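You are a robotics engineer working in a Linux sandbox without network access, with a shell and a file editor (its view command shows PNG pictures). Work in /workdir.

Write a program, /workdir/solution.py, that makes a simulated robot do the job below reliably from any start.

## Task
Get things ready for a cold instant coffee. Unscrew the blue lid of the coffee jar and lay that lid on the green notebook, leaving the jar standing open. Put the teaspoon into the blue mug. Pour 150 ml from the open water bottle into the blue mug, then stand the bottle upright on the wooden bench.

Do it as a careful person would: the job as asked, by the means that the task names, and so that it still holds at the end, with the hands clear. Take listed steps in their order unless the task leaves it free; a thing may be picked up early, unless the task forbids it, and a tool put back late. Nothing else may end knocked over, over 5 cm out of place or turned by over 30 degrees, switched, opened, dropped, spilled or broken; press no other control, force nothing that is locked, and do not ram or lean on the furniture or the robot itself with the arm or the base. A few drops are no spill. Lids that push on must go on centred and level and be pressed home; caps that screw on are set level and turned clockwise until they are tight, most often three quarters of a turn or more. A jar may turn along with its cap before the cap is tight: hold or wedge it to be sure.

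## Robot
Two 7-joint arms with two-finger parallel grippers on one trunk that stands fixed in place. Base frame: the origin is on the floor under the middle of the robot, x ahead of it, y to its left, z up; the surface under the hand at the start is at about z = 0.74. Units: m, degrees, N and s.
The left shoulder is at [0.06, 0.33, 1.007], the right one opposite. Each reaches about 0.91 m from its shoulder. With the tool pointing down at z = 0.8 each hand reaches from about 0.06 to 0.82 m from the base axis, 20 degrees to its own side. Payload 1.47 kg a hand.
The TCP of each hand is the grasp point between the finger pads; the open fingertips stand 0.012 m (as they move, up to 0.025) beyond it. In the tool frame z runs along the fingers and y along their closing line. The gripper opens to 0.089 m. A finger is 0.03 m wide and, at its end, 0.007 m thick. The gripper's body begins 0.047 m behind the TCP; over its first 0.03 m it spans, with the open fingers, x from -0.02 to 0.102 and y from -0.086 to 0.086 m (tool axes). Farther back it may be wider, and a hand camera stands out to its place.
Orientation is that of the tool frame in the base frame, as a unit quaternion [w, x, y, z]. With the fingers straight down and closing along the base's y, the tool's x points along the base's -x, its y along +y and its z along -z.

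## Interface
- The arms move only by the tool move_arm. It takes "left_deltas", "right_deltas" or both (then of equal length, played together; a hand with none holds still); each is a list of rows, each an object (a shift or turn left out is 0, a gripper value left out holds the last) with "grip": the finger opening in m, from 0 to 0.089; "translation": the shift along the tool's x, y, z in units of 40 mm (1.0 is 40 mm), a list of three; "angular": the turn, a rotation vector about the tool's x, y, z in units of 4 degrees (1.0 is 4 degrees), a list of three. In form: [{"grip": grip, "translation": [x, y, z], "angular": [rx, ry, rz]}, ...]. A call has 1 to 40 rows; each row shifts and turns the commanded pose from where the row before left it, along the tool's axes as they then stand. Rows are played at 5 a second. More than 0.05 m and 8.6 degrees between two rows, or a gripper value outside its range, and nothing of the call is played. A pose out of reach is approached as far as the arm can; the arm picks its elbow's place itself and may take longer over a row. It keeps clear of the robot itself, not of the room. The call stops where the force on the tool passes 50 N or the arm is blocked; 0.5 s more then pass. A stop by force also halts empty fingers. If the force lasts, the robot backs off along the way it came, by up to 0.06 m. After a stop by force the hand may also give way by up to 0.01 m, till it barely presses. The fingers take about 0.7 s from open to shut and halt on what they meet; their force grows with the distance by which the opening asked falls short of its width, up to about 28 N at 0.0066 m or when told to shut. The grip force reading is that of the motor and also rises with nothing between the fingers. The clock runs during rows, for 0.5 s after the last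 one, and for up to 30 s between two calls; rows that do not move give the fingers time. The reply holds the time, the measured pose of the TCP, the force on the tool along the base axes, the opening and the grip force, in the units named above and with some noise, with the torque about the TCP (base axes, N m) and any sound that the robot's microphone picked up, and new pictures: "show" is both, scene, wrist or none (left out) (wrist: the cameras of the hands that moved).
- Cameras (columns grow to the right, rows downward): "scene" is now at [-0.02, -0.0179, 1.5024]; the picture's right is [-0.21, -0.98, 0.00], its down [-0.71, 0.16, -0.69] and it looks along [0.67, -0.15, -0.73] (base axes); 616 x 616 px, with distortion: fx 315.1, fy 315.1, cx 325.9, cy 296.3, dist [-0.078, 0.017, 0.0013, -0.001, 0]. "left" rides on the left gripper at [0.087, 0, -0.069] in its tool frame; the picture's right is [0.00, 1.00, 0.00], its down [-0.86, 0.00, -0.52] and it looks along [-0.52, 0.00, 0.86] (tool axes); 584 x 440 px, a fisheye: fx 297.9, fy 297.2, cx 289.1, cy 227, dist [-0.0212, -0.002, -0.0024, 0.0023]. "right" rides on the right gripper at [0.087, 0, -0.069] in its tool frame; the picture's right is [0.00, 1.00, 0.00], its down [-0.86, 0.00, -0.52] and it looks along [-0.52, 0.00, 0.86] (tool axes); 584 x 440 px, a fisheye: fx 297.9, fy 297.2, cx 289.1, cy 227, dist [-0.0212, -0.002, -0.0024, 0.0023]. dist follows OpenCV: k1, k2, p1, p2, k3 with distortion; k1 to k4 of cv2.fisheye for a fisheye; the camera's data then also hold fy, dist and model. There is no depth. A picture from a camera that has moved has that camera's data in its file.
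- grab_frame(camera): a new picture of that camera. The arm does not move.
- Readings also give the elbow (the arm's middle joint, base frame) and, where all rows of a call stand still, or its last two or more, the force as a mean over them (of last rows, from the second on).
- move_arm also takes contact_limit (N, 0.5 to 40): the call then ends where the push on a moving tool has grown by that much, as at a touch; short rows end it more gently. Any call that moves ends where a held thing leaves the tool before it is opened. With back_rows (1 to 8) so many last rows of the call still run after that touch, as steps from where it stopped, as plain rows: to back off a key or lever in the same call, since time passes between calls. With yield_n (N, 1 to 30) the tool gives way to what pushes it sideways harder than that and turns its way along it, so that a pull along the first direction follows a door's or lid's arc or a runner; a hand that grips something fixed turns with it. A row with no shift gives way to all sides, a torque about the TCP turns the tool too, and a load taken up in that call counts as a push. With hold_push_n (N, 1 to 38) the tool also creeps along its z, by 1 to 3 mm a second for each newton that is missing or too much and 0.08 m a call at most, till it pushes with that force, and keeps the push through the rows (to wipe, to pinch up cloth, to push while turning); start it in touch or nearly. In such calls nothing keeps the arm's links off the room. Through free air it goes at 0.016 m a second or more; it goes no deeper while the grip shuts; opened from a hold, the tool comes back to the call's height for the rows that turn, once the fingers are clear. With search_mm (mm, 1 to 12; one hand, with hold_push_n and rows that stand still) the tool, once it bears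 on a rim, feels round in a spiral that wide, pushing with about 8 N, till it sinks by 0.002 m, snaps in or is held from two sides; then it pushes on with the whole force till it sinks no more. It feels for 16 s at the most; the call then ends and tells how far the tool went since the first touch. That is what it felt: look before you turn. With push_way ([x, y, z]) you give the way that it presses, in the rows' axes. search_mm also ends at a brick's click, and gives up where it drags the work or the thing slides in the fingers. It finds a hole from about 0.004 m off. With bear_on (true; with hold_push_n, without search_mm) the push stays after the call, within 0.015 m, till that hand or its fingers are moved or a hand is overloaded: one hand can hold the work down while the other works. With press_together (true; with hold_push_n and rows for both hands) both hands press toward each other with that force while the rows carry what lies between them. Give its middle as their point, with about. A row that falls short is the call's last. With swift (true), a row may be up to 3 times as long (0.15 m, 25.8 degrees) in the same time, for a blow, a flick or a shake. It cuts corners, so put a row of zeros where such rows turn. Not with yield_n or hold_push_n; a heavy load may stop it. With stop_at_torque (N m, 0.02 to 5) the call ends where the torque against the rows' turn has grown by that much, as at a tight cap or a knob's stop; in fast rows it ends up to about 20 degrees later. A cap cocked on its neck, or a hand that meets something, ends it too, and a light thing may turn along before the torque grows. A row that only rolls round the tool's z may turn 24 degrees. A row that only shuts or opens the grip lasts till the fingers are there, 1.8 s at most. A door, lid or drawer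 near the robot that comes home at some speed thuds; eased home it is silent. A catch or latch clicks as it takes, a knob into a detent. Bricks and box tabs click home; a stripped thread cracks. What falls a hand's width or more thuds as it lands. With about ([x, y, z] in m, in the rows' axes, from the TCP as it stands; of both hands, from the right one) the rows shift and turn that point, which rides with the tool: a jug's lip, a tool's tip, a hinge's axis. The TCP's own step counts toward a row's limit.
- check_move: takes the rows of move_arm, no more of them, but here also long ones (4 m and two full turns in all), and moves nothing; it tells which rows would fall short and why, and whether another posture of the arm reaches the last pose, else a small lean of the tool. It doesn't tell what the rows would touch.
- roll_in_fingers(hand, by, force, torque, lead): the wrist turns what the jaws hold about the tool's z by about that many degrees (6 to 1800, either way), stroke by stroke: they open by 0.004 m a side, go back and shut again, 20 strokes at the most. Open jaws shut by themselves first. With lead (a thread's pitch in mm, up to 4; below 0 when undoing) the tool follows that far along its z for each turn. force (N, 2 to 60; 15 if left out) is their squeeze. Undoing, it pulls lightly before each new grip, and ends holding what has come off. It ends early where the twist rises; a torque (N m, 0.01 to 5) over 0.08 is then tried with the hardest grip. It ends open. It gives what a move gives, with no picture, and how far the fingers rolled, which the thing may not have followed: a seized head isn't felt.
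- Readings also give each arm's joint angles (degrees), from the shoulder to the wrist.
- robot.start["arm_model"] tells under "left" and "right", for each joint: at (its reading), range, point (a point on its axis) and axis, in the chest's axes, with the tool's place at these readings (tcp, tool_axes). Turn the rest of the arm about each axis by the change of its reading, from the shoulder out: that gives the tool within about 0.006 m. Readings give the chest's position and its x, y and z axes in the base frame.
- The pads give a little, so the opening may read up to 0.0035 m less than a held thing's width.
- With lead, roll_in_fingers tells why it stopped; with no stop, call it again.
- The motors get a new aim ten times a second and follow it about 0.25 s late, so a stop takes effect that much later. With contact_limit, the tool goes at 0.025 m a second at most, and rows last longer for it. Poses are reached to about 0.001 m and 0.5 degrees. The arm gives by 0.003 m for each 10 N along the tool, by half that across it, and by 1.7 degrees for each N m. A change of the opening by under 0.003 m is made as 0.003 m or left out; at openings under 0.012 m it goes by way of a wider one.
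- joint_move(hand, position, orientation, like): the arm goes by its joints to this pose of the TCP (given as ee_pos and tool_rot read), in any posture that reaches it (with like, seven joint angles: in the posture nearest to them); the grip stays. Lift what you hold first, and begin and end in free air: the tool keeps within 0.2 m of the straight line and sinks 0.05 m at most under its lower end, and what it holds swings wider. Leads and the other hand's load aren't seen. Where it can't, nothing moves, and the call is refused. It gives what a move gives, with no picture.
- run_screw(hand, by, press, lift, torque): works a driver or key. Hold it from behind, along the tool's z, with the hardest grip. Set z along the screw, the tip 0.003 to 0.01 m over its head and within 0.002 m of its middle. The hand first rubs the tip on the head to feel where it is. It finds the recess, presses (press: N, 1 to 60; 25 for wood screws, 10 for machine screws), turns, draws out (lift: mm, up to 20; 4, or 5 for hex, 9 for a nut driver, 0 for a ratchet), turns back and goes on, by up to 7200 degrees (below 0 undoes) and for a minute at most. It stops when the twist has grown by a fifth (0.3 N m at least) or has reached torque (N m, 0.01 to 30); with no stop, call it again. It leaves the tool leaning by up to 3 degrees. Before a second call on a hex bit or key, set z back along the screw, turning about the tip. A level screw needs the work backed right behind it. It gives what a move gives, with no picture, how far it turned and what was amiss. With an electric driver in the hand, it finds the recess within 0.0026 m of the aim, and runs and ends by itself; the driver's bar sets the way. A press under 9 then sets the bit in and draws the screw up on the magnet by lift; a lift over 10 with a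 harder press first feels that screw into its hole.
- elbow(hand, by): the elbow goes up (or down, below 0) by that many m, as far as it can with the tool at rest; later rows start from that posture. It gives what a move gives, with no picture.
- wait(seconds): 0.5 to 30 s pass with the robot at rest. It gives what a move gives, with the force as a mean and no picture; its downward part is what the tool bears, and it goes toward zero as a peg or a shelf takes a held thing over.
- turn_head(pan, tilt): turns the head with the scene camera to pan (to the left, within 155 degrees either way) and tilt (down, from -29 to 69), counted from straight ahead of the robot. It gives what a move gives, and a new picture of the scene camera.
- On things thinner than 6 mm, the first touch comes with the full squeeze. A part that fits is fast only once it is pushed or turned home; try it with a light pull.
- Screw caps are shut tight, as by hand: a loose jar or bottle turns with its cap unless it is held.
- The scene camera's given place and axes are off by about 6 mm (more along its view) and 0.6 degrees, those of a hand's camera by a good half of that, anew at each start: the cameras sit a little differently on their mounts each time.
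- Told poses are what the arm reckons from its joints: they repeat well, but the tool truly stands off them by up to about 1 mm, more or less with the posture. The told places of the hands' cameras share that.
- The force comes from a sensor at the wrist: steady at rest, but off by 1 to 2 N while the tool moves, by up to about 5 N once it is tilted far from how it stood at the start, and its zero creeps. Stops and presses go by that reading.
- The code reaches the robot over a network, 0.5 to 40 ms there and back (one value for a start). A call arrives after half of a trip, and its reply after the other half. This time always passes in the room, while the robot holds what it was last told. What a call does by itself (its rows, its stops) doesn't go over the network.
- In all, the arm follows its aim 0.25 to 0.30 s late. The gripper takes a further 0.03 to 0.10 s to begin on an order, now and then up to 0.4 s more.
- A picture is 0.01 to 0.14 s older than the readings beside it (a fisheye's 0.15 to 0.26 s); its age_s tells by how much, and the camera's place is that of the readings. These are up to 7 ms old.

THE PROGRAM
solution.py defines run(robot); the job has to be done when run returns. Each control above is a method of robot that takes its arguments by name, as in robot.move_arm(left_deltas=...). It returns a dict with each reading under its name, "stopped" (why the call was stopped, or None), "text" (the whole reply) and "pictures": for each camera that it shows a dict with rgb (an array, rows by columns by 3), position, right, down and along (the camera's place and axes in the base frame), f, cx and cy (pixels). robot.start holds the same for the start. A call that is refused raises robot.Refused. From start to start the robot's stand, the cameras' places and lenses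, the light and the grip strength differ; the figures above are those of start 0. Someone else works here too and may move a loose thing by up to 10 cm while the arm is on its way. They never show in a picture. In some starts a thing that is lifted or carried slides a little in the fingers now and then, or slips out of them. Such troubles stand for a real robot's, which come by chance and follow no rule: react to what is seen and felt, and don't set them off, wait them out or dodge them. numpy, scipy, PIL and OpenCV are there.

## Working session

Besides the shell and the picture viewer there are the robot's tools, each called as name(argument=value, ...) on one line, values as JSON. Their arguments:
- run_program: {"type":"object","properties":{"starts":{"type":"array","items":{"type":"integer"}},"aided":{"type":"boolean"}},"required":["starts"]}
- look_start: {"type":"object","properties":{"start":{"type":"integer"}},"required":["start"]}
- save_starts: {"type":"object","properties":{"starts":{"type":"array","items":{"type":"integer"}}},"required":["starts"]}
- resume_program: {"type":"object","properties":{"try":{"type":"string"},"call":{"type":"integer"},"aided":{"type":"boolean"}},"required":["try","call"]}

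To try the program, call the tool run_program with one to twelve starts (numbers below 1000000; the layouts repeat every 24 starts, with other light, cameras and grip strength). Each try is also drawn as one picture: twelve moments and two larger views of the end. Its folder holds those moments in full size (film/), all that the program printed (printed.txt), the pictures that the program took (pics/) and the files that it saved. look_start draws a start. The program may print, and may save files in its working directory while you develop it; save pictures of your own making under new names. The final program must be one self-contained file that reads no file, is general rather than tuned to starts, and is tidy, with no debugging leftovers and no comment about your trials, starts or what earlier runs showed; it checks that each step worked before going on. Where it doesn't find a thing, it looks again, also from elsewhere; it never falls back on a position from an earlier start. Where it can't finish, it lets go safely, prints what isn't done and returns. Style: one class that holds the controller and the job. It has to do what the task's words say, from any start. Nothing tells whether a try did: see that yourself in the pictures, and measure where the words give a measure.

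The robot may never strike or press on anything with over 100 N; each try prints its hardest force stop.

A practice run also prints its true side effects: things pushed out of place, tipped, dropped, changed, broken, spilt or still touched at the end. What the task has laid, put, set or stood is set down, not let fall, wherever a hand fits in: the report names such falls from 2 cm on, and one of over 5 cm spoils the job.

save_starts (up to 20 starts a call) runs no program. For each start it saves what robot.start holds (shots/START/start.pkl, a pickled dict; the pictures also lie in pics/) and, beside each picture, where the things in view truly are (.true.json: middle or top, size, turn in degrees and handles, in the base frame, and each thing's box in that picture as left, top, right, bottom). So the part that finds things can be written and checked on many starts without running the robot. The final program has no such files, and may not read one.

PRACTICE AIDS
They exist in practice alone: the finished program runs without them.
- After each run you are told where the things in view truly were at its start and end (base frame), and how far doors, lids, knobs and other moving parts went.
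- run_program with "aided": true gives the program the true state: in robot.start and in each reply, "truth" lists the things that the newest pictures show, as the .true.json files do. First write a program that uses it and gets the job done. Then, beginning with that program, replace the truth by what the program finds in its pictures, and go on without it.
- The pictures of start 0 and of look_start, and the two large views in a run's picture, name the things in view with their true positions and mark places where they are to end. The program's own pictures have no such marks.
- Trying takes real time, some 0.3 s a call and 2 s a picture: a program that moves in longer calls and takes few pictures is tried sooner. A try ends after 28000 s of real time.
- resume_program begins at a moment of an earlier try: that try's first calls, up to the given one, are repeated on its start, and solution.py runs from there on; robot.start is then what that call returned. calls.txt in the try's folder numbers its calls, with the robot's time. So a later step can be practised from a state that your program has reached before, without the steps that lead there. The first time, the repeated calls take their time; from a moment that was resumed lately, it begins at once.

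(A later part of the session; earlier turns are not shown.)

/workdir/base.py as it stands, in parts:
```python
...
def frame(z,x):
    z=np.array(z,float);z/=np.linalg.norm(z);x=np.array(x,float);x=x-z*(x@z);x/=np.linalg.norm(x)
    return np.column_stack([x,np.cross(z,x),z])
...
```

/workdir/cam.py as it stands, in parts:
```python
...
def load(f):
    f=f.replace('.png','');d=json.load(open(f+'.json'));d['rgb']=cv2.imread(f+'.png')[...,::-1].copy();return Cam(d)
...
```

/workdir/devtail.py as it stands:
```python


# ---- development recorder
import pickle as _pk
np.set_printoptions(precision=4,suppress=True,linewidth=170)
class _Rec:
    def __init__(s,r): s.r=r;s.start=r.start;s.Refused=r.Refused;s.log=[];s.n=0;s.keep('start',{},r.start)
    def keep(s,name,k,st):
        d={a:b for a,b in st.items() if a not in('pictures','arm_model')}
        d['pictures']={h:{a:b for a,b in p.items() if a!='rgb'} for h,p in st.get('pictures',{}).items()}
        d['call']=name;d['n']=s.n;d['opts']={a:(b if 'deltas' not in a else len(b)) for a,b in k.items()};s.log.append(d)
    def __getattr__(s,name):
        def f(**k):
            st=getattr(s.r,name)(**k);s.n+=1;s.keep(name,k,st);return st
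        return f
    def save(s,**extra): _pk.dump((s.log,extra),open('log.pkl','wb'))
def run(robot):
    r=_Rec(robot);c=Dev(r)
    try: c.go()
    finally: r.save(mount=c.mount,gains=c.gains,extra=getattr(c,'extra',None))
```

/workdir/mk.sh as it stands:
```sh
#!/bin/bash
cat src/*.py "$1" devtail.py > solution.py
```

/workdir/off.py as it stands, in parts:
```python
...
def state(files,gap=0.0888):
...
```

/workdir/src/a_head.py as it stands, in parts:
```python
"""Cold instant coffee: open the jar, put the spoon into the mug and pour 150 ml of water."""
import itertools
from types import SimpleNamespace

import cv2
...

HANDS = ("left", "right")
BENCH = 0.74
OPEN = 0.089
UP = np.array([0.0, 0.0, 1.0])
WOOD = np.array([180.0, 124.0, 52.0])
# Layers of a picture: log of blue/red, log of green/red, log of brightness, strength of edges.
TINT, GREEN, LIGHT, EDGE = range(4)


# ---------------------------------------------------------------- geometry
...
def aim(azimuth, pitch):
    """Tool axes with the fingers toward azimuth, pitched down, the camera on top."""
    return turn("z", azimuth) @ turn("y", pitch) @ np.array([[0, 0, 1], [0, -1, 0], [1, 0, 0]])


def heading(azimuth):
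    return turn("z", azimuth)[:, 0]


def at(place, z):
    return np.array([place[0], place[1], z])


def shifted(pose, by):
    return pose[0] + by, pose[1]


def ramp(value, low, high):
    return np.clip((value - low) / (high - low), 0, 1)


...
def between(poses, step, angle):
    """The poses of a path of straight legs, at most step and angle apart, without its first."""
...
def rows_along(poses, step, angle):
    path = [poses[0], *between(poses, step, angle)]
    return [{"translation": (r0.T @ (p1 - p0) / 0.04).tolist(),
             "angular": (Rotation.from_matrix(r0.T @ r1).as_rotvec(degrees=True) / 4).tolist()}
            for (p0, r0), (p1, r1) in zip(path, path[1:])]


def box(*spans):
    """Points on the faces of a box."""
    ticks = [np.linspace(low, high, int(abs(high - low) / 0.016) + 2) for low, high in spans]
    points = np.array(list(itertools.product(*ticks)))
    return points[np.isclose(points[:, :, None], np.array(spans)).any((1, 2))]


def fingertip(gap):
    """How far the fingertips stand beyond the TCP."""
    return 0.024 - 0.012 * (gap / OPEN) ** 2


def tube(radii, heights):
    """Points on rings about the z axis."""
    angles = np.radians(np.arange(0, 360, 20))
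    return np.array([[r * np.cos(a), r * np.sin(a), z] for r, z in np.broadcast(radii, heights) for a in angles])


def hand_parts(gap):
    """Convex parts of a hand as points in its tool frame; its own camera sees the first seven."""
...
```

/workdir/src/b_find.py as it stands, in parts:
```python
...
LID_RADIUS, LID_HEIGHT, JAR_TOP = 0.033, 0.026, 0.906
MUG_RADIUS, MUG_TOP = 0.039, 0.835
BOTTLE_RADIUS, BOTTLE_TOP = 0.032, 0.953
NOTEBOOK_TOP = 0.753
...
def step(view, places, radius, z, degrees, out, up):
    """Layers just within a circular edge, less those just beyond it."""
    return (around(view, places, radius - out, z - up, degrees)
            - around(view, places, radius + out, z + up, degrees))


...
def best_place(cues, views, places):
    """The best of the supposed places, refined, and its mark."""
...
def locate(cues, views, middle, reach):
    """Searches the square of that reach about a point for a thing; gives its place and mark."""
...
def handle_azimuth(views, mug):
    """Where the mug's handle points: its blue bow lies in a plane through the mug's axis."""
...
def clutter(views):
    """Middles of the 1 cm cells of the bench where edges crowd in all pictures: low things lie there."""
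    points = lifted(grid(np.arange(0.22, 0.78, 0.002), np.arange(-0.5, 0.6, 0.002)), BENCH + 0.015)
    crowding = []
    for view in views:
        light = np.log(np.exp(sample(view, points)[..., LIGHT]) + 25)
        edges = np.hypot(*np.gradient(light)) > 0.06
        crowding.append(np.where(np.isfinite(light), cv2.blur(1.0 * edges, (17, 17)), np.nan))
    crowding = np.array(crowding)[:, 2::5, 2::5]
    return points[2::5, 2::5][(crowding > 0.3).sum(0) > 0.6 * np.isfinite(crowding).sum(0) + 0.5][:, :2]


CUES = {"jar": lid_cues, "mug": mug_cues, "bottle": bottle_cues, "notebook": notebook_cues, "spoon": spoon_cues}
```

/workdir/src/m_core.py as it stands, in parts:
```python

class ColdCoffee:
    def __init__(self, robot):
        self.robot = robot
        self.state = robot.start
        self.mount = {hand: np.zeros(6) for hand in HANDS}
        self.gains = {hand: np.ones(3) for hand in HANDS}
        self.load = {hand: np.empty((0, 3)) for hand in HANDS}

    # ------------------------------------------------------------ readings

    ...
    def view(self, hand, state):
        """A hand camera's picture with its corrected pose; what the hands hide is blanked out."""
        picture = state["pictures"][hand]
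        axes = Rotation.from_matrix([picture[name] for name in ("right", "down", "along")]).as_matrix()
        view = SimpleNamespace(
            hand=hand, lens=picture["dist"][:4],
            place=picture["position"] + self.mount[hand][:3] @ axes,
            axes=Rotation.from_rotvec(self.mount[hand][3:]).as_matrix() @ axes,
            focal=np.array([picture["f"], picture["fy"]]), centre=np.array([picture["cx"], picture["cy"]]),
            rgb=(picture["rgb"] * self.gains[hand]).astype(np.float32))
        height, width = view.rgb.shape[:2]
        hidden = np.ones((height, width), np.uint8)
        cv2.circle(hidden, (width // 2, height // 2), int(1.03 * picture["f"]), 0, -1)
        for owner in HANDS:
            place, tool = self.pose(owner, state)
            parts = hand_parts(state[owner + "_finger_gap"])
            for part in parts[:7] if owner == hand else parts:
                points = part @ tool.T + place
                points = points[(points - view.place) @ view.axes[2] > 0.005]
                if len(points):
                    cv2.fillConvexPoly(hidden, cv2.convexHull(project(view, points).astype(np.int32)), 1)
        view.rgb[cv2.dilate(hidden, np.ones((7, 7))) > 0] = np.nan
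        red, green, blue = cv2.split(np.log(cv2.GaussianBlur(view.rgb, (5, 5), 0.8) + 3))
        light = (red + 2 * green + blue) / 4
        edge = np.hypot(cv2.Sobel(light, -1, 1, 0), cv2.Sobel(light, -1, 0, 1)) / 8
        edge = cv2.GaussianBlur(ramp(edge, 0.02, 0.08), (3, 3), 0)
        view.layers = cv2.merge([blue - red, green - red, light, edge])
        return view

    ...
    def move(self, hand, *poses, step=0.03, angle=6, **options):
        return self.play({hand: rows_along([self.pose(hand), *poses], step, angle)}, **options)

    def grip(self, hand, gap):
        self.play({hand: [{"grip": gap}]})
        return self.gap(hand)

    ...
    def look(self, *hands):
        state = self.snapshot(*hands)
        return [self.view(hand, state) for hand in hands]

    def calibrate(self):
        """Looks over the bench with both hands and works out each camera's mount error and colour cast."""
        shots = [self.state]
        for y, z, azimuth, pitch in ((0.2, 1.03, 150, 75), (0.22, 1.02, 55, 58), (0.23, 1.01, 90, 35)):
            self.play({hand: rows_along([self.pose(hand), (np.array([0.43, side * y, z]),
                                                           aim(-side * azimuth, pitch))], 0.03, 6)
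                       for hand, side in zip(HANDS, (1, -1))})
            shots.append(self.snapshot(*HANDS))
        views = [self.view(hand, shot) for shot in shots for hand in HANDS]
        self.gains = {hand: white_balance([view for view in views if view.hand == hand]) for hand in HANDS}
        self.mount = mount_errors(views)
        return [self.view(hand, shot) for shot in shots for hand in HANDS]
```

```bash
cd /workdir && cat e6.py; echo ------; cat e7.py; echo -----; python3 - <<'E'
import json,glob
for s in (0,1,2,3,4,5):
    f=glob.glob(f'shots/{s}/pics/*.true.json')
    seen={}
    for g in f:
        d=json.load(open(g))
        d=d if isinstance(d,list) else d.get('things',d)
        for t in d: seen[t.get('name')]=t
    if s==0:
        for k,t in seen.items(): print(t)
E
```

```text
def run(robot):
    b=Bot(robot)
    M=np.array([0.356,-0.151,0]);S=side(90,10);G=(np.array([0,0,-0.123]),S);paz=35
    def P(th):
        t=np.radians(th)
        return pourpose([0.35,-0.15],paz,th,G,max(0.752+0.213*np.cos(t)+0.021*np.sin(t),0.835+0.027+0.0006*(75-th) if th<85 else 0.856))
    st={'th':45}
    def tilt(th,rate=2.0,**k):
        n=int(max(1,np.ceil(abs(th-st['th'])/rate-1e-6)))
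        r=follow(b,'right',[P(a) for a in np.linspace(st['th'],th,n+1)[1:]],P(st['th']),**k);st['th']=th
        return r
    def w(s=0.5):
        r=b.call('wait',seconds=s);return [r['time']]+r['right_mean force']+r['left_mean force']
    tilt(60)
    print('creep',[w(4) for i in range(30)])
    for rate,n in ((0.02,10),(0.05,10),(0.1,5),(0.25,2),(0.5,1),(1,1)):
        out=[w()]
        for i in range(8):
            tilt(st['th']+rate*n*(1 if rate<0.9 and rate!=0.25 else -1),rate);out.append(w())
        print('rate',rate,n,out)
    tilt(81.5,1.0)
    print('flow',[w() for i in range(12)])
    tilt(82.5,1.0)
    print('flow',[w() for i in range(12)])
    tilt(60)
    p,R=P(60)
    b.go('right',p+[-0.02,-0.08,0.05],R)
    b.grip("left",0.02)
    for dist,dep,az in ((0.26,70,-120),(0.2,70,-140),(0.17,58,-140),(0.19,48,-140),(0.25,58,-140)):
        d=side(az,dep)[:,2];t=at(M,0.82)
        p,R=look(t-d*dist,t)
        b.go('left',p+[0,0,0.03],R)
        b.go('left',p,R,contact_limit=5)
        still(b,'left',show='wrist')
------
def both(b,L,R,n=2):
    rl=b.rows(*b.pose('left'),np.array(L[0],float),L[1],0.035,6);rr=b.rows(*b.pose('right'),np.array(R[0],float),R[1],0.035,6)
    m=max(len(rl),len(rr))+n
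    r=b.call('move_arm',left_deltas=rl+[{}]*(m-len(rl)),right_deltas=rr+[{}]*(m-len(rr)),show='wrist')
    print(r['stopped'],r['left_joint angles'],r['right_joint angles'],np.array(r['left_ee_pos'])-L[0],np.array(r['right_ee_pos'])-R[0])
def run(robot):
    b=Bot(robot)
    both(b,([0.46,0.22,1.03],side(-150,75)),([0.47,-0.2,1.03],side(150,75)))
    both(b,([0.48,0.24,1.02],side(-90,65)),([0.50,-0.24,1.02],side(90,65)))
    both(b,([0.42,0.22,1.02],side(-60,60)),([0.42,-0.24,1.02],side(50,55)))
    both(b,([0.40,0.22,1.0],side(-90,35)),([0.46,-0.24,1.0],side(90,35)))
-----
{'name': 'coffee jar', 'centre': [0.34, -0.03, 0.821], 'size': [0.08, 0.08, 0.163], 'yaw': -90.0, 'tilt': 0, 'foot_top_z': [0.74, 0.903], 'box': [113, 79, 208, 166]}
{'name': 'teaspoon', 'centre': [0.33, 0.15, 0.747], 'size': [0.14, 0.029, 0.014], 'yaw': -90.0, 'tilt': 0, 'foot_top_z': [0.74, 0.754], 'handles': [[0.33, 0.169, 0.747]], 'box': [255, 88, 363, 112]}
{'name': 'mug', 'centre': [0.35, -0.218, 0.787], 'size': [0.116, 0.078, 0.095], 'yaw': -90.0, 'tilt': 0, 'foot_top_z': [0.74, 0.835], 'handles': [[0.35, -0.272, 0.795]], 'box': [26, 104, 102, 180]}
{'name': 'water bottle', 'centre': [0.54, -0.05, 0.846], 'size': [0.064, 0.064, 0.213], 'yaw': -90.0, 'tilt': 0, 'foot_top_z': [0.74, 0.953], 'box': [121, 217, 205, 334]}
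{'name': 'work bench', 'top': [0.735, 0.17, 0.74], 'size': [1.54, 0.59], 'yaw': -90.0, 'box': [-30, 78, 609, 317]}
{'name': 'lid', 'centre': [0.34, -0.03, 0.893], 'size': [0.066, 0.065, 0.026], 'yaw': -90.0, 'tilt': 0, 'foot_top_z': [0.88, 0.906], 'box': [89, 97, 166, 177]}
{'name': 'half-built keyboard', 'centre': [0.525, 0.24, 0.75], 'size': [0.32, 0.111, 0.02], 'yaw': -87.0, 'tilt': 0, 'foot_top_z': [0.74, 0.76], 'box': [257, 190, 458, 264]}
{'name': 'letter keycap', 'centre': [0.538, 0.355, 0.768], 'size': [0.017, 0.017, 0.01], 'yaw': -90.0, 'tilt': 0, 'foot_top_z': [0.763, 0.773], 'box': [423, 235, 434, 245]}
{'name': 'red key switch', 'centre': [0.648, 0.153, 0.749], 'size': [0.016, 0.016, 0.011], 'yaw': -85.0, 'tilt': 0, 'foot_top_z': [0.744, 0.755], 'box': [301, 282, 309, 291]}
{'name': 'notebook', 'centre': [0.58, -0.23, 0.747], 'size': [0.155, 0.21, 0.013], 'yaw': -90.0, 'tilt': 0, 'foot_top_z': [0.74, 0.754], 'box': [58, 198, 145, 296]}
```

```bash
cd /workdir && for f in e2 e3 e4 e5; do echo "--- $f"; cat $f.py; done; sed -n 80,120p base.py
```

```text
--- e2
def run(robot):
    b=Bot(robot)
    T={t['name']:t for t in robot.start['truth']}
    J=np.array(T['coffee jar']['centre']);N=np.array([0.58,J[1]-0.2,0.754])
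    def at(p,z,d=(0,0)):return np.array([p[0]+d[0],p[1]+d[1],z])
    def still(h,n=3,**k):
        r=b.call('move_arm',**{h+'_deltas':[{}]*n},**k);print('still',b.n,r[h+'_mean force'],r[h+'_ft_torque'],r['left_mean force'],r['left_ft_torque']);return r
    b.go('left',at(J,1.0,(0,0.18)),frame([0,0,-1],[0,-1,0]))
    S=side(-90,5)
    b.go('left',at(J,0.95,(0,0.12)),S)
    b.go('left',at(J,0.80)-S[:,2]*0.09,S)
    b.go('left',at(J,0.80),S,step=0.015)
    b.grip('left',0.0)
    still('left',show='both')
    b.go('right',at(J,1.0),DOWN)
    still('right',show='both')
    b.go('right',at(J,0.93),DOWN)
    b.go('right',at(J,0.90),DOWN,step=0.01,contact_limit=5)
    still('right',show='both')
    b.grip('right',0.0)
    still('right',show='both'); b.snap('left')
    r=b.call('roll_in_fingers',hand='right',by=-900,force=30,lead=-3,torque=2.0)
    print(r['text'])
    still('right',show='both'); b.snap('left')
--- e3
def run(robot):
    b=Bot(robot)
    J=np.array([0.34,0.02,0]);N=np.array([0.60,J[1]-0.2,0.754]);M=np.array([0.35,J[1]-0.17,0]);SP=np.array([0.33,J[1]+0.18,0])
    def at(p,z,d=(0,0)):return np.array([p[0]+d[0],p[1]+d[1],z])
    def still(h,n=3,**k):
        r=b.call('move_arm',**{h+'_deltas':[{}]*n},**k);print('still',b.n,r[h+'_mean force'],r[h+'_ft_torque'],r[h+'_ee_pos']);return r
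    b.go('right',at(J,0.94),step=0.01)
    b.go('right',at(J,1.0),DOWN)
    still('right')
    b.go('right',at(N,1.0,(-0.1,0)),DOWN)
    b.go('right',at(N,0.80),DOWN)
    still('right',show='wrist')
    b.go('right',at(N,0.765),DOWN,step=0.003,contact_limit=3)
    still('right',show='wrist')
    b.grip('right',0.085)
    b.go('right',at(N,0.9),DOWN)
    b.go('right',at(N,1.0,(-0.05,-0.2)),DOWN)
    S=side(-90,5)
    b.grip('left',0.089)
    b.go('left',at(J,0.80)-S[:,2]*0.09,S,step=0.02)
    b.go('left',at(J,0.95,(0,0.14)),S)
    al=35
    G=side(-90,90-al)
    tip=0.024
    # lowest finger corner on the handle
    low=G[:,2]*tip-G[:,0]*0.015
    P=at(SP,0.742,(0,0.045))-low
    print('P',P)
    b.go('left',P+[0,0,0.08],G,grip=0.03)
    still('left',show='both')
    b.go('left',P+[0,0,0.015],G)
    still('left',show='wrist')
    r=b.go('left',P+[0,0,-0.01],G,step=0.002,contact_limit=3)
    still('left')
    p,_=b.pose('left')
    b.go('left',p+[0,0,0.003],G)
    b.grip('left',0.0)
    still('left',show='wrist')
    b.go('left',p+[0,0,0.03],G,step=0.01)
    r=still('left',show='wrist')
    print([t for t in r['truth'] if t['name']=='teaspoon'])
    b.go('left',p+[0,0,0.2],G)
    H=rot([1,0,0],65)@G
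    b.go('left',at(SP,1.06,(0,-0.05)),H)
    r=still('left',show='both')
    print([t for t in r['truth'] if t['name']=='teaspoon'])
    tipv=rot([1,0,0],65)@(at(SP,0.748,(0,-0.07))-(p+[0,0,0.003]))
    print('tipv',tipv)
    b.go('left',at(M,0.94,(0,-0.018))-tipv,H)
    r=still('left',show='both')
    b.go('left',at(M,0.77,(0,-0.018))-tipv,H,step=0.02)
    r=still('left',show='both')
    print([t for t in r['truth'] if t['name']=='teaspoon'])
    b.go('left',at(M,0.735,(0,-0.018))-tipv,H,step=0.002,contact_limit=1.5)
    r=still('left',show='both')
    print([t for t in r['truth'] if t['name']=='teaspoon'])
    b.grip('left',0.03)
    r=still('left',show='both')
    print([t for t in r['truth'] if t['name']=='teaspoon'])
    p,_=b.pose('left')
    b.go('left',p-H[:,2]*0.05,H,step=0.01)
    b.go('left',p-H[:,2]*0.05+[0,0,0.1],H)
    r=still('left',show='both')
    print([t for t in r['truth'] if t['name']=='teaspoon'])
--- e4
def run(robot):
    b=Bot(robot)
    B=np.array([0.54,0.0,0]);M=np.array([0.35,-0.15,0])
    b.go('left',[0.35,0.15,1.05],side(-90,59),grip=0.089)
    b.go('right',[0.54,-0.25,1.0],side(90,80),grip=0.089)
    S=side(90,10)
    b.go('right',at(B,0.93,(0,-0.12)),S)
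    b.go('right',at(B,0.83)-S[:,2]*0.10,S)
    r=still(b,'right',show='wrist');print([t for t in r['truth'] if t['name']=='water bottle'])
    b.go('right',at(B,0.83),S,step=0.015)
    r=still(b,'right',show='wrist');print([t for t in r['truth'] if t['name']=='water bottle'])
    for _ in range(3):weigh(b,'right')
    b.grip('right',0.0)
    weigh(b,'right')
    b.go('right',at(B,0.85),S,step=0.005)
    for _ in range(4):weigh(b,'right')
    r=still(b,'right',show='wrist')
    b.go('right',at(B,0.96),S,step=0.02)
    weigh(b,'right')
    G=(np.array([0,0,-0.123]),S)
    paz=35
    p,R=pourpose(M,paz,0,G,1.083,0.1)
    b.go('right',at(M,0.96,(0.05,-0.1)),S,step=0.02)
    b.go('right',p,R,step=0.02,ang=4)
    weigh(b,'right')
    p,R=pourpose(M,paz,45,G,0.94,0.02)
    b.go('right',p,R,step=0.015,ang=3)
    p,R=pourpose(M,paz,45,G,0.885)
    b.go('right',p,R,step=0.015,ang=3)
    b.go('left',at(M,0.99,(0.03,0.11)),side(-90,59))
    still(b,'left',show='both')
    for _ in range(3):weigh(b,'right')
    b.snap('right')
--- e5
def run(robot):
    b=Bot(robot)
    M=np.array([0.35,-0.15,0]);S=side(90,10);G=(np.array([0,0,-0.123]),S);paz=35
    def P(th):
        t=np.radians(th)
        return pourpose(M,paz,th,G,max(0.752+0.213*np.cos(t)+0.021*np.sin(t),0.835+0.027+0.0006*(75-th) if th<85 else 0.856))
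    b.go('left',at(M,0.99,(0.03,0.11)),side(-90,59))
    b.go('right',*P(45),step=0.01,ang=3)
    st={'th':45}
    def tilt(th,rate=2.0,**k):
        n=int(max(1,np.ceil(abs(th-st['th'])/rate)))
        r=follow(b,'right',[P(a) for a in np.linspace(st['th'],th,n+1)[1:]],P(st['th']),**k);st['th']=th
        return r
    weigh(b,'right')
    for th in (55,45,55,45,35,45,55,45):
        tilt(th);print(th,end=' ');weigh(b,'right',1.5)
    still(b,'left',show='wrist');b.snap('right')
    for th in (60,65,68,71,74,76,78,80):
        tilt(th,1.0)
        for i in range(4):
            print(th,end=' ');weigh(b,'right',0.5 if i<3 else 3)
            if i==0 and th in(71,76):b.snap('right');b.snap('left')
    b.snap('right');b.snap('left')
    tilt(45);weigh(b,'right');b.snap('left');b.snap('right')
def weigh(b,h,s=2):
    r=b.call('wait',seconds=s);print('weigh',b.n,r['time'],r[h+'_mean force'],r[h+'_ft_torque'],r[h+'_finger_gap'],[(k,v) for k,v in r.items() if 'sound' in k or 'hear' in k]);return r
def follow(b,h,poses,start,**k):
    rows=[];p,R=start
    for p1,R1 in poses:
        rows+=b.rows(p,R,p1,R1);p,R=p1,R1
    r=b.call('move_arm',**{h+'_deltas':rows},**k)
    if r['stopped']:print('STOP',r['stopped'])
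    return r
CAM=np.array([0.087,0,-0.069])
def look(cam,target,up=None,az=None):
    # tool pose that puts the camera at cam, looking at target
    d=np.array(target,float)-cam;d/=np.linalg.norm(d)
    if az is None: az=np.degrees(np.arctan2(d[1],d[0]))
    dep=np.degrees(np.arcsin(-d[2]))
    R=side(az,dep-31.2)
    return cam-R@CAM,R
```

```bash
cd /workdir && cut -c1-260 runs/005_start2/printed.txt | head -50; ls runs/011_start0; cat x1.py | head -50
```

```text
1 left at [0.3401 0.2002 0.9995] err [ 0.1  0.2 -0.5] 0.26 q [38.5, -33.8, -11.1, 141.4, -6.5, 72.2, -58.7] F [0.0, -0.1, 0.2] T [0.02, -0.01, 0.01] gap 0.0888 t 3.2
2 left at [0.3399 0.1393 0.9503] err [-0.1 -0.7  0.3] 0.36 q [71.4, -63.4, -86.2, 164.1, 34.9, 39.5, -123.3] F [-1.0, 2.0, 0.8] T [0.08, -0.01, 0.13] gap 0.0888 t 6.4
3 left at [0.3397 0.1094 0.8072] err [-0.3 -0.3 -0.6] 0.43 q [96.2, -74.5, -118.8, 155.8, 28.7, 26.8, -143.8] F [-0.6, 1.9, 0.5] T [0.06, 0.0, 0.07] gap 0.0888 t 7.9
4 left at [0.3402 0.02   0.8002] err [0.2 0.  0.2] 0.33 q [110.7, -91.3, -116.3, 153.3, 30.9, 6.4, -145.4] F [-0.3, 2.1, 0.8] T [0.1, 0.01, 0.06] gap 0.0888 t 9.7
5 left grip 0.0 0.0768 27.8 F [-0.2, 2.5, 0.7] T [0.06, 0.02, 0.01] None
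still 6 [-0.53, 2.24, 0.76] [0.09, 0.0, 0.09] [-0.53, 2.24, 0.76] [0.09, 0.0, 0.09]
7 right at [0.3397 0.021  1.0006] err [-0.3  1.   0.6] 0.16 q [52.6, -5.1, -1.1, 117.0, -0.2, 68.1, -128.5] F [-0.2, 0.5, 0.2] T [-0.06, -0.04, 0.01] gap 0.0888 t 14.1
still 8 [-0.25, 0.27, 0.1] [-0.05, -0.03, 0.0] [-0.54, 1.93, 0.7] [0.09, -0.03, 0.13]
9 right at [0.34   0.0203 0.9303] err [0.  0.3 0.3] 0.2 q [52.0, -1.6, -0.6, 125.1, 0.0, 56.6, -128.7] F [0.1, 0.3, -0.1] T [-0.04, 0.02, 0.01] gap 0.0888 t 16.3
STOP stopped in row 4 (right hand): the force on the tool changed by as much as was asked (hand on the other arm); the commanded pose now lies on the row's line, as far along as the tool got
10 right at [0.3398 0.0201 0.9052] err [-0.2  0.1  5.2] 0.16 q [51.7, 0.2, -0.4, 127.5, 0.0, 52.2, -128.6] F [0.3, -0.7, -0.4] T [-0.03, 0.0, -0.02] gap 0.0888 t 18.3
still 11 [0.03, -0.5, -0.34] [0.0, 0.0, 0.01] [-0.69, 2.35, 0.68] [-0.06, 0.01, 0.08]
12 right grip 0.0 0.0655 28.3 F [-0.1, 0.7, -0.2] T [0.0, 0.0, 0.08] None
still 13 [-0.19, 0.67, -0.22] [0.0, 0.01, 0.07] [-0.36, 1.72, 0.69] [0.04, -0.01, 0.02]
time: 54.1
left_ee_pos: [0.34, 0.0204, 0.8001]
left_tool_rot: [-0.48, -0.521, 0.521, -0.477]
left_ft_force: [-0.6, 2.0, 0.4]
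left_ft_torque: [0.0, 0.01, 0.03]
left_finger_gap: 0.0768
left_grip_force: 27.7
left_joint angles: [110.6, -91.4, -116.4, 153.3, 30.7, 6.6, -145.5]
left_elbow: [0.2069, 0.5871, 0.9771]
right_ee_pos: [0.3393, 0.0202, 0.9139]
right_tool_rot: [-0.003, -0.173, 0.985, 0.001]
right_ft_force: [0.0, 0.1, 0.0]
right_ft_torque: [-0.02, 0.0, 0.0]
right_finger_gap: 0.0655
right_grip_force: 27.6
right_joint angles: [40.5, -0.4, 10.7, 126.6, 0.5, 54.0, -149.0]
right_elbow: [0.0909, -0.2909, 1.3001]
chest position: [0.0, -0.0001, 1.0071]
chest axes: [[1.0, 0.0, 0.0], [0.0, 1.0, 0.0], [0.0, 0.0, 1.0]]
head pan, tilt: [-13.4, 52.6]
fingers rolled: -380.0
strokes: 3
stopped: it has come off its thread and is still held
still 16 [0.02, 0.15, 0.03] [-0.02, 0.01, 0.0] [-0.88, 2.06, 0.53] [0.07, -0.06, 0.14]
calls.txt
film
film.png
log.pkl
pics
printed.txt
solution.py

class Dev(ColdCoffee):
    def go(s):
        s.calibrate();print(s.mount)
        y0={0:0,1:0.1,2:0.05}[0]
        def v(h,p,az,pitch):
            r=s.move(h,(np.array(p,float),aim(az,pitch)));s.look(h);print(h,p,r,s.pose(h)[0]-p)
        v('right',(0.54,y0-0.2,0.9),90,5)
        v('right',(0.54,y0-0.17,0.85),90,0)
        v('right',(0.54,y0-0.17,0.80),90,0)
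        v('right',(0.50,y0-0.3,0.80),130,0)
        v('right',(0.44,y0-0.31,0.80),130,0)
        v('right',(0.42,y0-0.3,0.90),130,10)
        v('right',(0.38,y0-0.24,0.90),130,35)
        v('right',(0.37,y0-0.22,0.90),130,55)
        v('right',(0.43,y0-0.23,1.01),90,35)
        v('left',(0.34,y0+0.10,0.82),-90,0)
        v('left',(0.34,y0+0.24,0.86),-90,45)
        v('left',(0.33,y0+0.21,0.81),-90,50)
        v('left',(0.42,y0+0.21,0.82),-130,30)
        v('left',(0.28,y0+0.21,0.80),-60,25)
```

```bash
cd /workdir && python3 - <<'E'
import re
p='src/a_head.py';s=open(p).read()
s=s.replace('''UP = np.array([0.0, 0.0, 1.0])
''','''TRIES = 4
UP = np.array([0.0, 0.0, 1.0])
CAMERA = np.array([0.087, 0.0, -0.069])
''')
s=s.replace('''HANDS = ("left", "right")
''','''HANDS = ("left", "right")
OTHER = {"left": "right", "right": "left"}
SIDE = {"left": 1, "right": -1}
''')
s=s.replace('''def ramp(value''','''def raised(pose, z):
    return at(pose[0], max(pose[0][2], z)), pose[1]


def backed(pose, by):
    return shifted(pose, -by * pose[1][:, 2])


def home(hand):
    return np.array([0.37, 0.26 * SIDE[hand], 1.08]), aim(180, 90)


def lookout(point, azimuth, depression, distance):
    """Tool pose whose camera sees a point from that far, looking toward azimuth and down."""
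    tool = aim(azimuth, depression - 15)
    return point - distance * aim(azimuth, depression)[:, 2] - tool @ CAMERA, tool


def ramp(value''')
open(p,'w').write(s)

p='src/b_find.py';s=open(p).read()
s=s.replace('''    return points[2::5, 2::5][(crowding > 0.3).sum(0) > 0.6 * np.isfinite(crowding).sum(0) + 0.5][:, :2]
''','''    crowded = (crowding > 0.3).sum(0) > 0.6 * np.isfinite(crowding).sum(0) + 0.5
    crowded = cv2.morphologyEx(crowded.astype(np.uint8), cv2.MORPH_OPEN, np.ones((3, 3)))
    return points[2::5, 2::5][crowded > 0][:, :2]
''')
s=s[:s.index('CUES = {')]+'''CUES = {"jar": lid_cues, "mug": mug_cues, "bottle": bottle_cues, "notebook": notebook_cues, "spoon": spoon_cues,
        "lid": partial(lid_cues, top=NOTEBOOK_TOP + LID_HEIGHT)}
# Upright cylinders that enclose each thing: x and y from its place, radius and top.
SHAPES = {"jar": [(0, 0, 0.041, 0.885), (0, 0, 0.034, JAR_TOP)],
          "mug": [(0, 0, 0.04, MUG_TOP)],
          "bottle": [(0, 0, 0.033, 0.89), (0, 0, 0.024, 0.92), (0, 0, 0.016, BOTTLE_TOP)],
          "notebook": [(x, y, 0.05, NOTEBOOK_TOP) for x in (-0.035, 0.035) for y in (-0.065, 0, 0.065)],
          "spoon": [(0, 0, 0.022, 0.755)],
          "lid": [(0, 0, 0.034, NOTEBOOK_TOP + LID_HEIGHT)]}

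'''
open(p,'w').write(s)
p='src/a_head.py';s=open(p).read()
s=s.replace('import itertools\n','import itertools\nfrom functools import partial\n')
open(p,'w').write(s)

p='src/m_core.py';s=open(p).read()
s=s.replace('''        self.load = {hand: np.empty((0, 3)) for hand in HANDS}
''','''        self.load = {hand: [] for hand in HANDS}
        self.places = {}
        self.shapes = dict(SHAPES)
        self.clutter = np.empty((0, 2))
''')
s=s.replace('''            for part in parts[:7] if owner == hand else parts:
''','''            for part in (parts[:7] if owner == hand else parts) + self.load[owner]:
''')
s=s.replace('''np.array([0.43, side * y, z]),
                                                           aim(-side * azimuth, pitch))], 0.03, 6)
                       for hand, side in zip(HANDS, (1, -1))})''','''np.array([0.43, side * y, z]),
                                                           aim(-side * azimuth, pitch))], 0.03, 6)
                       for hand, side in SIDE.items()})''')
open(p,'w').write(s)
E
cat > src/n_plan.py <<'E'

    # ------------------------------------------------------------ planned moves

    def clearance(self, hand, path, without=()):
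        """Least distance of a hand and its load on a path from the bench, the things and the other hand."""
        def outline(owner, poses):
            parts = hand_parts(self.gap(owner)) + ([] if "load" in without else self.load[owner])
            return np.vstack([np.vstack(parts) @ tool.T + place for place, tool in poses])

        points = outline(hand, [path[0], *between(path, 0.015, 6)])
        other = cKDTree(outline(OTHER[hand], [self.pose(OTHER[hand])]))
        gaps = [other.query(points, distance_upper_bound=0.05)[0].min() - 0.01]
        points = points[points[:, 2] < 1.0]
        if "bench" not in without:
            gaps.append(points[:, 2].min(initial=1) - BENCH)
            beside = cKDTree(self.clutter).query(points[:, :2], distance_upper_bound=0.05)[0] - 0.005
            gaps.append(max(np.maximum(beside, points[:, 2] - 0.776).min(initial=1), 0.001))
        for name in self.places.keys() - without:
            for x, y, radius, top in self.shapes[name]:
                beside = np.linalg.norm(points[:, :2] - self.places[name][:2] - [x, y], axis=1) - radius
                gaps.append(np.maximum(beside, points[:, 2] - top).min(initial=1))
        return min(gaps)

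    def roomiest(self, hand, paths, enough, without=()):
        """The paths that touch nothing: those with enough room in their order, then the tighter ones."""
        tight = []
        for path in paths:
            room = self.clearance(hand, path, without)
            if room >= enough:
                yield path
            elif room > 0:
                tight.append((room, path))
        yield from (path for _, path in sorted(tight, key=lambda pair: -pair[0]))

    def reaches(self, hand, path):
        rows = rows_along([self.pose(hand), *path], 0.2, 30)
        return "fall short" not in self.robot.check_move(**{hand + "_deltas": rows[:40]})["text"]

    def routes(self, hand, goal, low):
        """Ways to a pose: straight, round the side if the load is to stay low, over the top, or by way of home."""
        here = self.pose(hand)
        yield [here, goal]
        if low:
            aside = np.cross(UP, goal[0] - here[0]) / (np.linalg.norm(goal[0] - here[0]) + 1e-6)
            for by, part in itertools.product((0.06, -0.06, 0.12, -0.12, 0.18, -0.18), (0.5, 0.7, 0.3)):
                yield [here, (here[0] + part * (goal[0] - here[0]) + by * aside, goal[1]), goal]
        for z in (1.02, 1.1):
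            yield [here, raised(here, z), raised(goal, z), goal]
        yield [here, raised(here, 1.05), home(hand), raised(goal, 1.05), goal]

    def enter(self, hand, paths, without=(), low=False):
        """Takes a hand to the start of the best of these paths that the arm can follow; gives that path."""
        for _ in range(2):
            for path in self.roomiest(hand, paths, 0.012, without):
                for route in self.roomiest(hand, self.routes(hand, path[0], low), 0.02):
                    if self.reaches(hand, route[1:] + path[1:]):
                        stopped = self.move(hand, *route[1:], step=0.012 if low else 0.03, angle=4 if low else 6)
                        if stopped:
                            raise Setback(f"the {hand} arm {stopped}")
                        return path
            self.state = self.robot.elbow(hand=hand, by=0.3)
        raise Setback(f"the {hand} hand has no clear way")

    def park(self, hand):
        self.enter(hand, [[home(hand)]])
        self.state = self.robot.elbow(hand=hand, by=0.3)

    # ------------------------------------------------------------ finding and approaching

    def watch(self, hand, place, swing=0):
        """Takes a hand to where its camera has a good view of a place."""
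        self.enter(hand, [[lookout(at(place, 0.82), SIDE[hand] * (swing + change - 90), 55, distance)]
                          for distance in (0.33, 0.4) for change in (0, -20, 20, -40, 40)])

    def find(self, name, hands):
        """Looks for a thing about where it was last seen, and from other sides until it shows clearly."""
        place = self.places[name]
        for swings, reach in (((-25, 25), 0.14), ((-55, 0, 45), 0.22), ((-70, -10, 55), 0.6)):
            views = []
            for swing in swings:
                for hand in hands:
                    self.watch(hand, place, swing)
                views += self.look(*hands)
            found, mark = locate(CUES[name], views, place, reach)
            print("find", name, found, mark)
            if mark > 0.55:
                self.places[name] = found
                return views
        raise Setback(f"the {name} is not to be seen")

    def stays(self, name, hands):
        """Whether new pictures still show a thing where it is thought to be."""
        views = self.look(*hands)
        there, mark = best_place(CUES[name], views, self.places[name][None])
        found, best = locate(CUES[name], views, self.places[name], 0.04)
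        print("stays", name, np.round(there - self.places[name], 4), round(mark, 2), np.round(found - self.places[name], 4), round(best, 2))
        return mark > max(0.42, best - 0.08)

    def approach(self, hand, name, path, step, watchers):
        """Follows a path toward a thing in short steps, looking after each; backs off if it has moved."""
        done = [path[0]]
        for pose in between(path, step, 30):
            if not self.stays(name, watchers) or self.move(hand, pose, contact_limit=8):
                break
            done.append(pose)
        else:
            if self.stays(name, watchers):
                return
        self.move(hand, *done[::-1], step=0.015)
        raise Setback(f"the {name} is not where it was")
E
cat > src/p_jar.py <<'E'

    # ------------------------------------------------------------ the jar

    def hold_jar(self):
        """Takes the jar by its waist with the left hand while the right one watches from above."""
        jar = self.places["jar"]
        self.enter("right", [[(at(jar, 1.06), aim(azimuth, 90))] for azimuth in (170, -170, 150)])
        self.grip("left", OPEN)
        holds = [backed((at(jar, 0.812), aim(azimuth, 2)), 0.006) for azimuth in (-100, -110, -95, -120, -130, -140)]
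        path = self.enter("left", [[backed(hold, 0.11), hold] for hold in holds], {"jar"})
        self.approach("left", "jar", path, 0.025, HANDS)
        if not 0.07 < self.grip("left", 0) < 0.084:
            self.grip("left", OPEN)
            self.move("left", path[0], step=0.015)
            raise Setback("the jar is not in the fingers")
        return path[0]

    def unscrew(self):
        """Turns the lid off the held jar with the right hand and lifts it clear."""
        self.places["jar"], mark = locate(lid_cues, self.look(*HANDS), self.places["jar"], 0.01)
        print("jar held", self.places["jar"], mark, self.pose("left")[0])
        jar = self.places["jar"]
        holder = self.pose("left")[1][:, 2]
        across = np.degrees(np.arctan2(holder[1], holder[0])) + 180
        self.grip("right", 0.08)
        path = self.enter("right", [[(at(jar, z), aim(across + change, 90)) for z in (0.97, 0.93)]
                                    for change in (0, 20, 40)])
        self.move("right", path[1])
        print(self.move("right", (at(jar, 0.903), path[1][1]), contact_limit=6), self.pose("right")[0])
        if not 0.06 < self.grip("right", 0) < 0.071:
            raise Setback("the lid is not in the fingers")
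        for _ in range(TRIES):
            self.state = self.robot.roll_in_fingers(hand="right", by=-900, force=30, lead=-3, torque=2.0)
            print(self.state["text"][-120:])
            if "come off" in self.state["text"]:
                break
        else:
            raise Setback("the lid does not come off")
        self.grip("right", 0)
        print(self.move("right", raised(self.pose("right"), 0.96), contact_limit=10), self.gap("right"))
        self.load["right"] = [tube(LID_RADIUS + 0.002, np.array([-0.004, 0.01, 0.024]))]

    def lay_lid(self):
        """Sets the lid in the right hand down on the middle of the notebook."""
        notebook = self.places["notebook"]
        path = self.enter("right", [[(at(notebook, z), aim(azimuth, 90)) for z in (0.93, 0.80)]
                                    for azimuth in (180, 150, -150, 120, 90)])
        self.approach("right", "notebook", path, 0.045, ["right"])
        print(self.move("right", (at(notebook, 0.765), path[0][1]), step=0.002, contact_limit=4), self.pose("right")[0])
        self.grip("right", 0.082)
        self.load["right"] = []
        self.move("right", path[0])
        self.places["lid"] = notebook
        print("lid laid", self.stays("lid", ["right"]))

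    def open_jar(self):
        clear = self.attempt(self.hold_jar, "jar", HANDS)
        self.unscrew()
        self.grip("left", OPEN)
        self.move("left", clear, step=0.015)
        self.park("left")
        self.attempt(self.lay_lid, "notebook", ["left"])
        self.park("right")
E
cat > src/q_spoon.py <<'E'

    # ------------------------------------------------------------ the spoon

    def pick_spoon(self):
        """Pinches the end of the spoon's handle with the left hand; gives the spoon's tip and axes in the tool frame."""
        spoon = self.places["spoon"]
        along = heading(spoon[2])
        self.grip("left", 0.03)
        paths = []
        for pitch in (45, 60, 75):
            tool = aim(spoon[2], pitch)
            pinch = at(spoon, BENCH + 0.008) - 0.094 * along - tool @ [-0.015, 0, fingertip(0.03)], tool
            paths.append([shifted(pinch, 0.12 * UP), pinch])
        path = self.enter("left", paths, {"spoon", "bench"})
        self.approach("left", "spoon", path, 0.04, ["left"])
        print(self.move("left", shifted(path[1], -0.014 * UP), step=0.001, contact_limit=3), self.pose("left")[0], path[1][0])
        self.move("left", shifted(self.pose("left"), 0.0025 * UP))
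        gap = self.grip("left", 0)
        place, tool = self.pose("left")
        print("spoon gap", gap, place)
        self.look("left")
        self.move("left", path[0], step=0.01)
        if not 0.003 < self.gap("left") < 0.014:
            raise Setback("the spoon is not in the fingers")
        self.look("left")
        del self.places["spoon"]
        lying = aim(spoon[2], -5)
        tip = (at(spoon, 0.753) + 0.022 * along - place) @ tool
        self.load["left"] = [tip + box((-0.006, 0.006), (-0.015, 0.015), (-0.045, 0)) @ lying.T @ tool,
                             tip + box((-0.004, 0.004), (-0.005, 0.005), (-0.14, -0.045)) @ lying.T @ tool]
        return tip, tool.T @ lying

    def sink_spoon(self, tip, axes):
        """Lowers the spoon into the mug, leans it toward the rim and lets it go."""
        mug = self.places["mug"]

        def holding(azimuth, out, z, lean):
            tool = aim(azimuth, 90 - lean) @ axes.T
            return at(mug, z) + out * heading(azimuth) - tool @ tip, tool

        self.watch("right", mug, 25)
        azimuths = (-150, -165, -135, 180, -120)
        paths = [[holding(azimuth, 0, 0.9, 10), holding(azimuth, 0, 0.85, 10), holding(azimuth, 0.004, 0.8, 10),
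                  holding(azimuth, 0.02, 0.765, 27)] for azimuth in azimuths]
        path = self.enter("left", paths, {"load"})
        self.approach("left", "mug", path[:2], 0.03, HANDS)
        print(self.move("left", *path[2:], step=0.008, contact_limit=4))
        self.look(*HANDS)
        print(self.move("left", shifted(path[3], -0.025 * UP), step=0.001, contact_limit=2), self.pose("left")[0] + self.pose("left")[1] @ tip)
        self.look(*HANDS)
        self.grip("left", 0.024)
        self.load["left"] = []
        self.move("left", backed(self.pose("left"), 0.07), step=0.01)
        self.look(*HANDS)
        azimuth = np.degrees(np.arctan2(*(path[3][1] @ axes)[1::-1, 2]))
        self.shapes["mug"] = self.shapes["mug"] + [(*(-out * heading(azimuth))[:2], 0.012, 0.875) for out in (0.04, 0.055)]

    def put_spoon(self):
        tip, axes = self.attempt(self.pick_spoon, "spoon", ["left"])
        self.attempt(partial(self.sink_spoon, tip, axes), "mug", ["right"])
        self.park("left")
        self.park("right")
E
cat > src/s_job.py <<'E'

    # ------------------------------------------------------------ the job

    def attempt(self, step, name, hands):
        """Does a step; after a setback, looks for the thing anew with these hands and does it again."""
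        for _ in range(TRIES - 1):
            try:
                return step()
            except Setback as setback:
                print(f"Looking again: {setback}")
                self.find(name, hands)
        return step()

    def survey(self):
        views = self.calibrate()
        marks = {}
        for name in ("jar", "mug", "bottle", "notebook", "spoon"):
            own = [view for view in views if view.hand == "left" or name != "spoon"]
            self.places[name], marks[name] = locate(CUES[name], own, (0.5, 0), 0.6)
        print({name: (np.round(self.places[name], 4), round(marks[name], 2)) for name in marks})
        for name, mark in marks.items():
            if mark < 0.55:
                self.find(name, HANDS)
        handle = heading(handle_azimuth(views, self.places["mug"]))
        self.shapes["mug"] = SHAPES["mug"] + [(*(out * handle[:2]), 0.009, 0.826) for out in (0.048, 0.058, 0.069)]
        cells = clutter(views)
        known = cKDTree([place[:2] for place in self.places.values()])
        self.clutter = cells[known.query(cells)[0] > 0.09]
        for hand in HANDS:
            self.park(hand)
E
python3 - <<'E'
p='/workdir/src/m_core.py';s=open(p).read()
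s=s.replace('''
class ColdCoffee:''','''
class ColdCoffee:''',1)
open(p,'w').write(s)
p='/workdir/src/b_find.py';s=open(p).read()
p='/workdir/src/a_head.py';s=open(p).read()
s=s.replace('''TINT, GREEN, LIGHT, EDGE = range(4)
''','''TINT, GREEN, LIGHT, EDGE = range(4)
Setback = RuntimeError
''')
open(p,'w').write(s)
E
cat > x3.py <<'E'

class Dev(ColdCoffee):
    def go(s):
        s.survey();print('survey done',s.robot.n)
        s.open_jar();print('jar done',s.robot.n)
        s.put_spoon();print('spoon done',s.robot.n)
E
./mk.sh x3.py && python3 -c "import solution" && tail -3 runs/012_start0/printed.txt | cut -c1-300
```

```text
       [-1.   ,  0.002, -0.004],
       [-0.002, -1.   , -0.002]]))
{'stopped': None, 'text': 'left hand would fall short: row 1 (row 1: the arm would meet the other arm; short by 0.69 m and 0.0 degrees; no clear posture reaches the last pose from here)', 'left hand would fall short': 'row 1 (row 1: the arm would meet the other arm; short by 0.69 m and 0.0 degrees; 
```

run_program(starts=[2])

```text
start 2: the program crashed; ended at 246 s after 142 calls; force stops 0; side effects: none; picture: runs/013_start2/film.png
truly, at the start (base frame, m): coffee jar middle [0.34, 0.02, 0.821], turned -90.0 degrees; teaspoon middle [0.33, 0.2, 0.747], turned -90.0 degrees; mug middle [0.35, -0.168, 0.787], turned -90.0 degrees; water bottle middle [0.54, 0.0, 0.846], turned -90.0 degrees; work bench top [0.735, 0.22, 0.74], turned -90.0 degrees; lid middle [0.34, 0.02, 0.893], turned -90.0 degrees; half-built keyboard middle [0.525, 0.29, 0.75], turned -87.0 degrees; letter keycap middle [0.521, 0.361, 0.768], turned -90.0 degrees; letter keycap middle [0.52, 0.38, 0.768], turned -90.0 degrees; letter keycap middle [0.54, 0.367, 0.768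], turned -90.0 degrees
truly, at the end (base frame, m): coffee jar middle [0.339, 0.02, 0.821], turned -86.0 degrees; teaspoon middle [0.333, 0.199, 0.747], turned -92.0 degrees; mug middle [0.35, -0.168, 0.787], turned -90.0 degrees; water bottle middle [0.54, 0.0, 0.846], turned -90.0 degrees; work bench top [0.735, 0.22, 0.74], turned -90.0 degrees; switch stem middle [0.486, 0.309, 0.761], slid to -0.0 (shut 0.0, open 0.003); alt key socket middle [0.49, 0.241, 0.747], slid to -0.0 (shut 0.0, open 0.0); fn key socket middle [0.491, 0.222, 0.747], slid to -0.0 (shut 0.0, open 0.0); switch stem middle [0.507, 0.275, 0.761], slid to -0.0 (shut 0.0, open 0.003); ctrl key socket middle [0.492, 0.203, 0.747], slid to -0.0 (shut 0.0, open 0.0); switch stem middle [0.506, 0.294, 0.761], slid to -0.0 (shut 0.0, open 0.003); switch stem middle [0.505, 0.313, 0.761], slid to -0.0 (shut 0.0, open 0.003); left key socket middle [0.493, 0.184, 0.747], slid to -0.0 (shut 0.0, open 0.0); comma key socket middle [0.508, 0.256, 0.747], slid to -0.0 (shut 0.0, open 0.0); dot key socket middle [0.509, 0.237, 0.747], slid to -0.0 (shut 0.0, open 0.0); switch stem middle [0.504, 0.332, 0.761], slid to -0.0 (shut 0.0, open 0.003)
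truly, parts that move: ctrl key socket slides from 0 (shut) to 0 (open) mm: -0 at the start, -0 to -0 on the way, -0 at the end; fn key socket slides from 0 (shut) to 0 (open) mm: -0 at the start, -0 to -0 on the way, -0 at the end; left key socket slides from 0 (shut) to 0 (open) mm: -0 at the start, -0 to -0 on the way, -0 at the end; alt key socket slides from 0 (shut) to 0 (open) mm: -0 at the start, -0 to -0 on the way, -0 at the end; down key socket slides from 0 (shut) to 0 (open) mm: -0 at the start, -0 to -0 on the way, -0 at the end; shift key socket slides from 0 (shut) to 0 (open) mm: -0 at the start, -0 to -0 on the way, -0 at the end; slash key socket slides from 0 (shut) to 0 (open) mm: -0 at the start, -0 to -0 on the way, -0 at the end; right key socket slides from 0 (shut) to 0 (open) mm: -0 at the start, -0 to -0 on the way, -0 at the end
85 [-0.0007 -0.0006  1.7844] 0.83
stays spoon [-0.0001  0.003  -0.0012] 0.75 [-0.0025 -0.0023 -6.2138] 0.8
stopped in row 8 (left hand): the force on the tool changed by as much as was asked; the commanded pose now lies on the row's line, as far along as the tool got [0.3313 0.2552 0.7682] [0.3312 0.2552 0.7746]
spoon gap 0.0 [0.3311 0.2554 0.7704]
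Looking again: the spoon is not in the fingers
find spoon [  0.3365   0.1599 -89.1144] 0.5986268359579539
stays spoon [-0.0008 -0.0044  0.1719] 0.89 [-0.0008 -0.0044  0.1763] 0.89
stays spoon [ 0.0003 -0.0015 -1.2093] 0.83 [-0.0009 -0.005   0.1132] 0.86
stays spoon [-0.0007 -0.0046 -2.8893] 0.9 [-0.0013 -0.0047 -0.2463] 0.89
stays spoon [-0.0009 -0.005   1.2963] 0.89 [-0.0011 -0.0051  1.2785] 0.9
stays spoon [-0.0015 -0.0053 -0.4633] 0.88 [-0.0015 -0.0053 -0.4383] 0.88
stopped in row 9 (left hand): the force on the tool changed by as much as was asked; the commanded pose now lies on the row's line, as far along as the tool got [0.3354 0.26   0.7682] [0.335  0.2593 0.7746]
spoon gap 0.0 [0.3351 0.259  0.7705]
Looking again: the spoon is not in the fingers
find spoon [  0.3331   0.1523 -94.5657] 0.6038168300139277
stays spoon [-0.0008 -0.0018  0.1838] 0.86 [-0.0007 -0.0018  0.2988] 0.86
stays spoon [-0.0006 -0.0004  3.6495] 0.84 [0.0049 0.0006 6.7419] 0.83
stays spoon [ 0.     -0.0016  0.1188] 0.84 [-0.0002 -0.0008 -0.238 ] 0.83
stays spoon [-0.0014 -0.0007  1.6503] 0.86 [-0.0014 -0.0007  1.6345] 0.86
stays spoon [0.0025 0.0023 1.0069] 0.75 [0.0049 0.0054 7.9688] 0.87
Traceback (most recent call last):
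  File "solution.py", line 726, in run
    try: c.go()
         ~~~~^^
  File "solution.py", line 707, in go
    s.put_spoon();print('spoon done',s.robot.n)
    ~~~~~~~~~~~^^
  File "solution.py", line 668, in put_spoon
    tip, axes = self.attempt(self.pick_spoon, "spoon", ["left"])
                ~~~~~~~~~~~~^^^^^^^^^^^^^^^^^^^^^^^^^^^^^^^^^^^^
  File "solution.py", line 683, in attempt
    return step()
  File "solution.py", line 624, in pick_spoon
    self.approach("left", "spoon", path, 0.04, ["left"])
    ~~~~~~~~~~~~~^^^^^^^^^^^^^^^^^^^^^^^^^^^^^^^^^^^^^^^
  File "solution.py", line 546, in approach
    raise Setback(f"the {name} is not where it was")
RuntimeError: the spoon is not where it was
```

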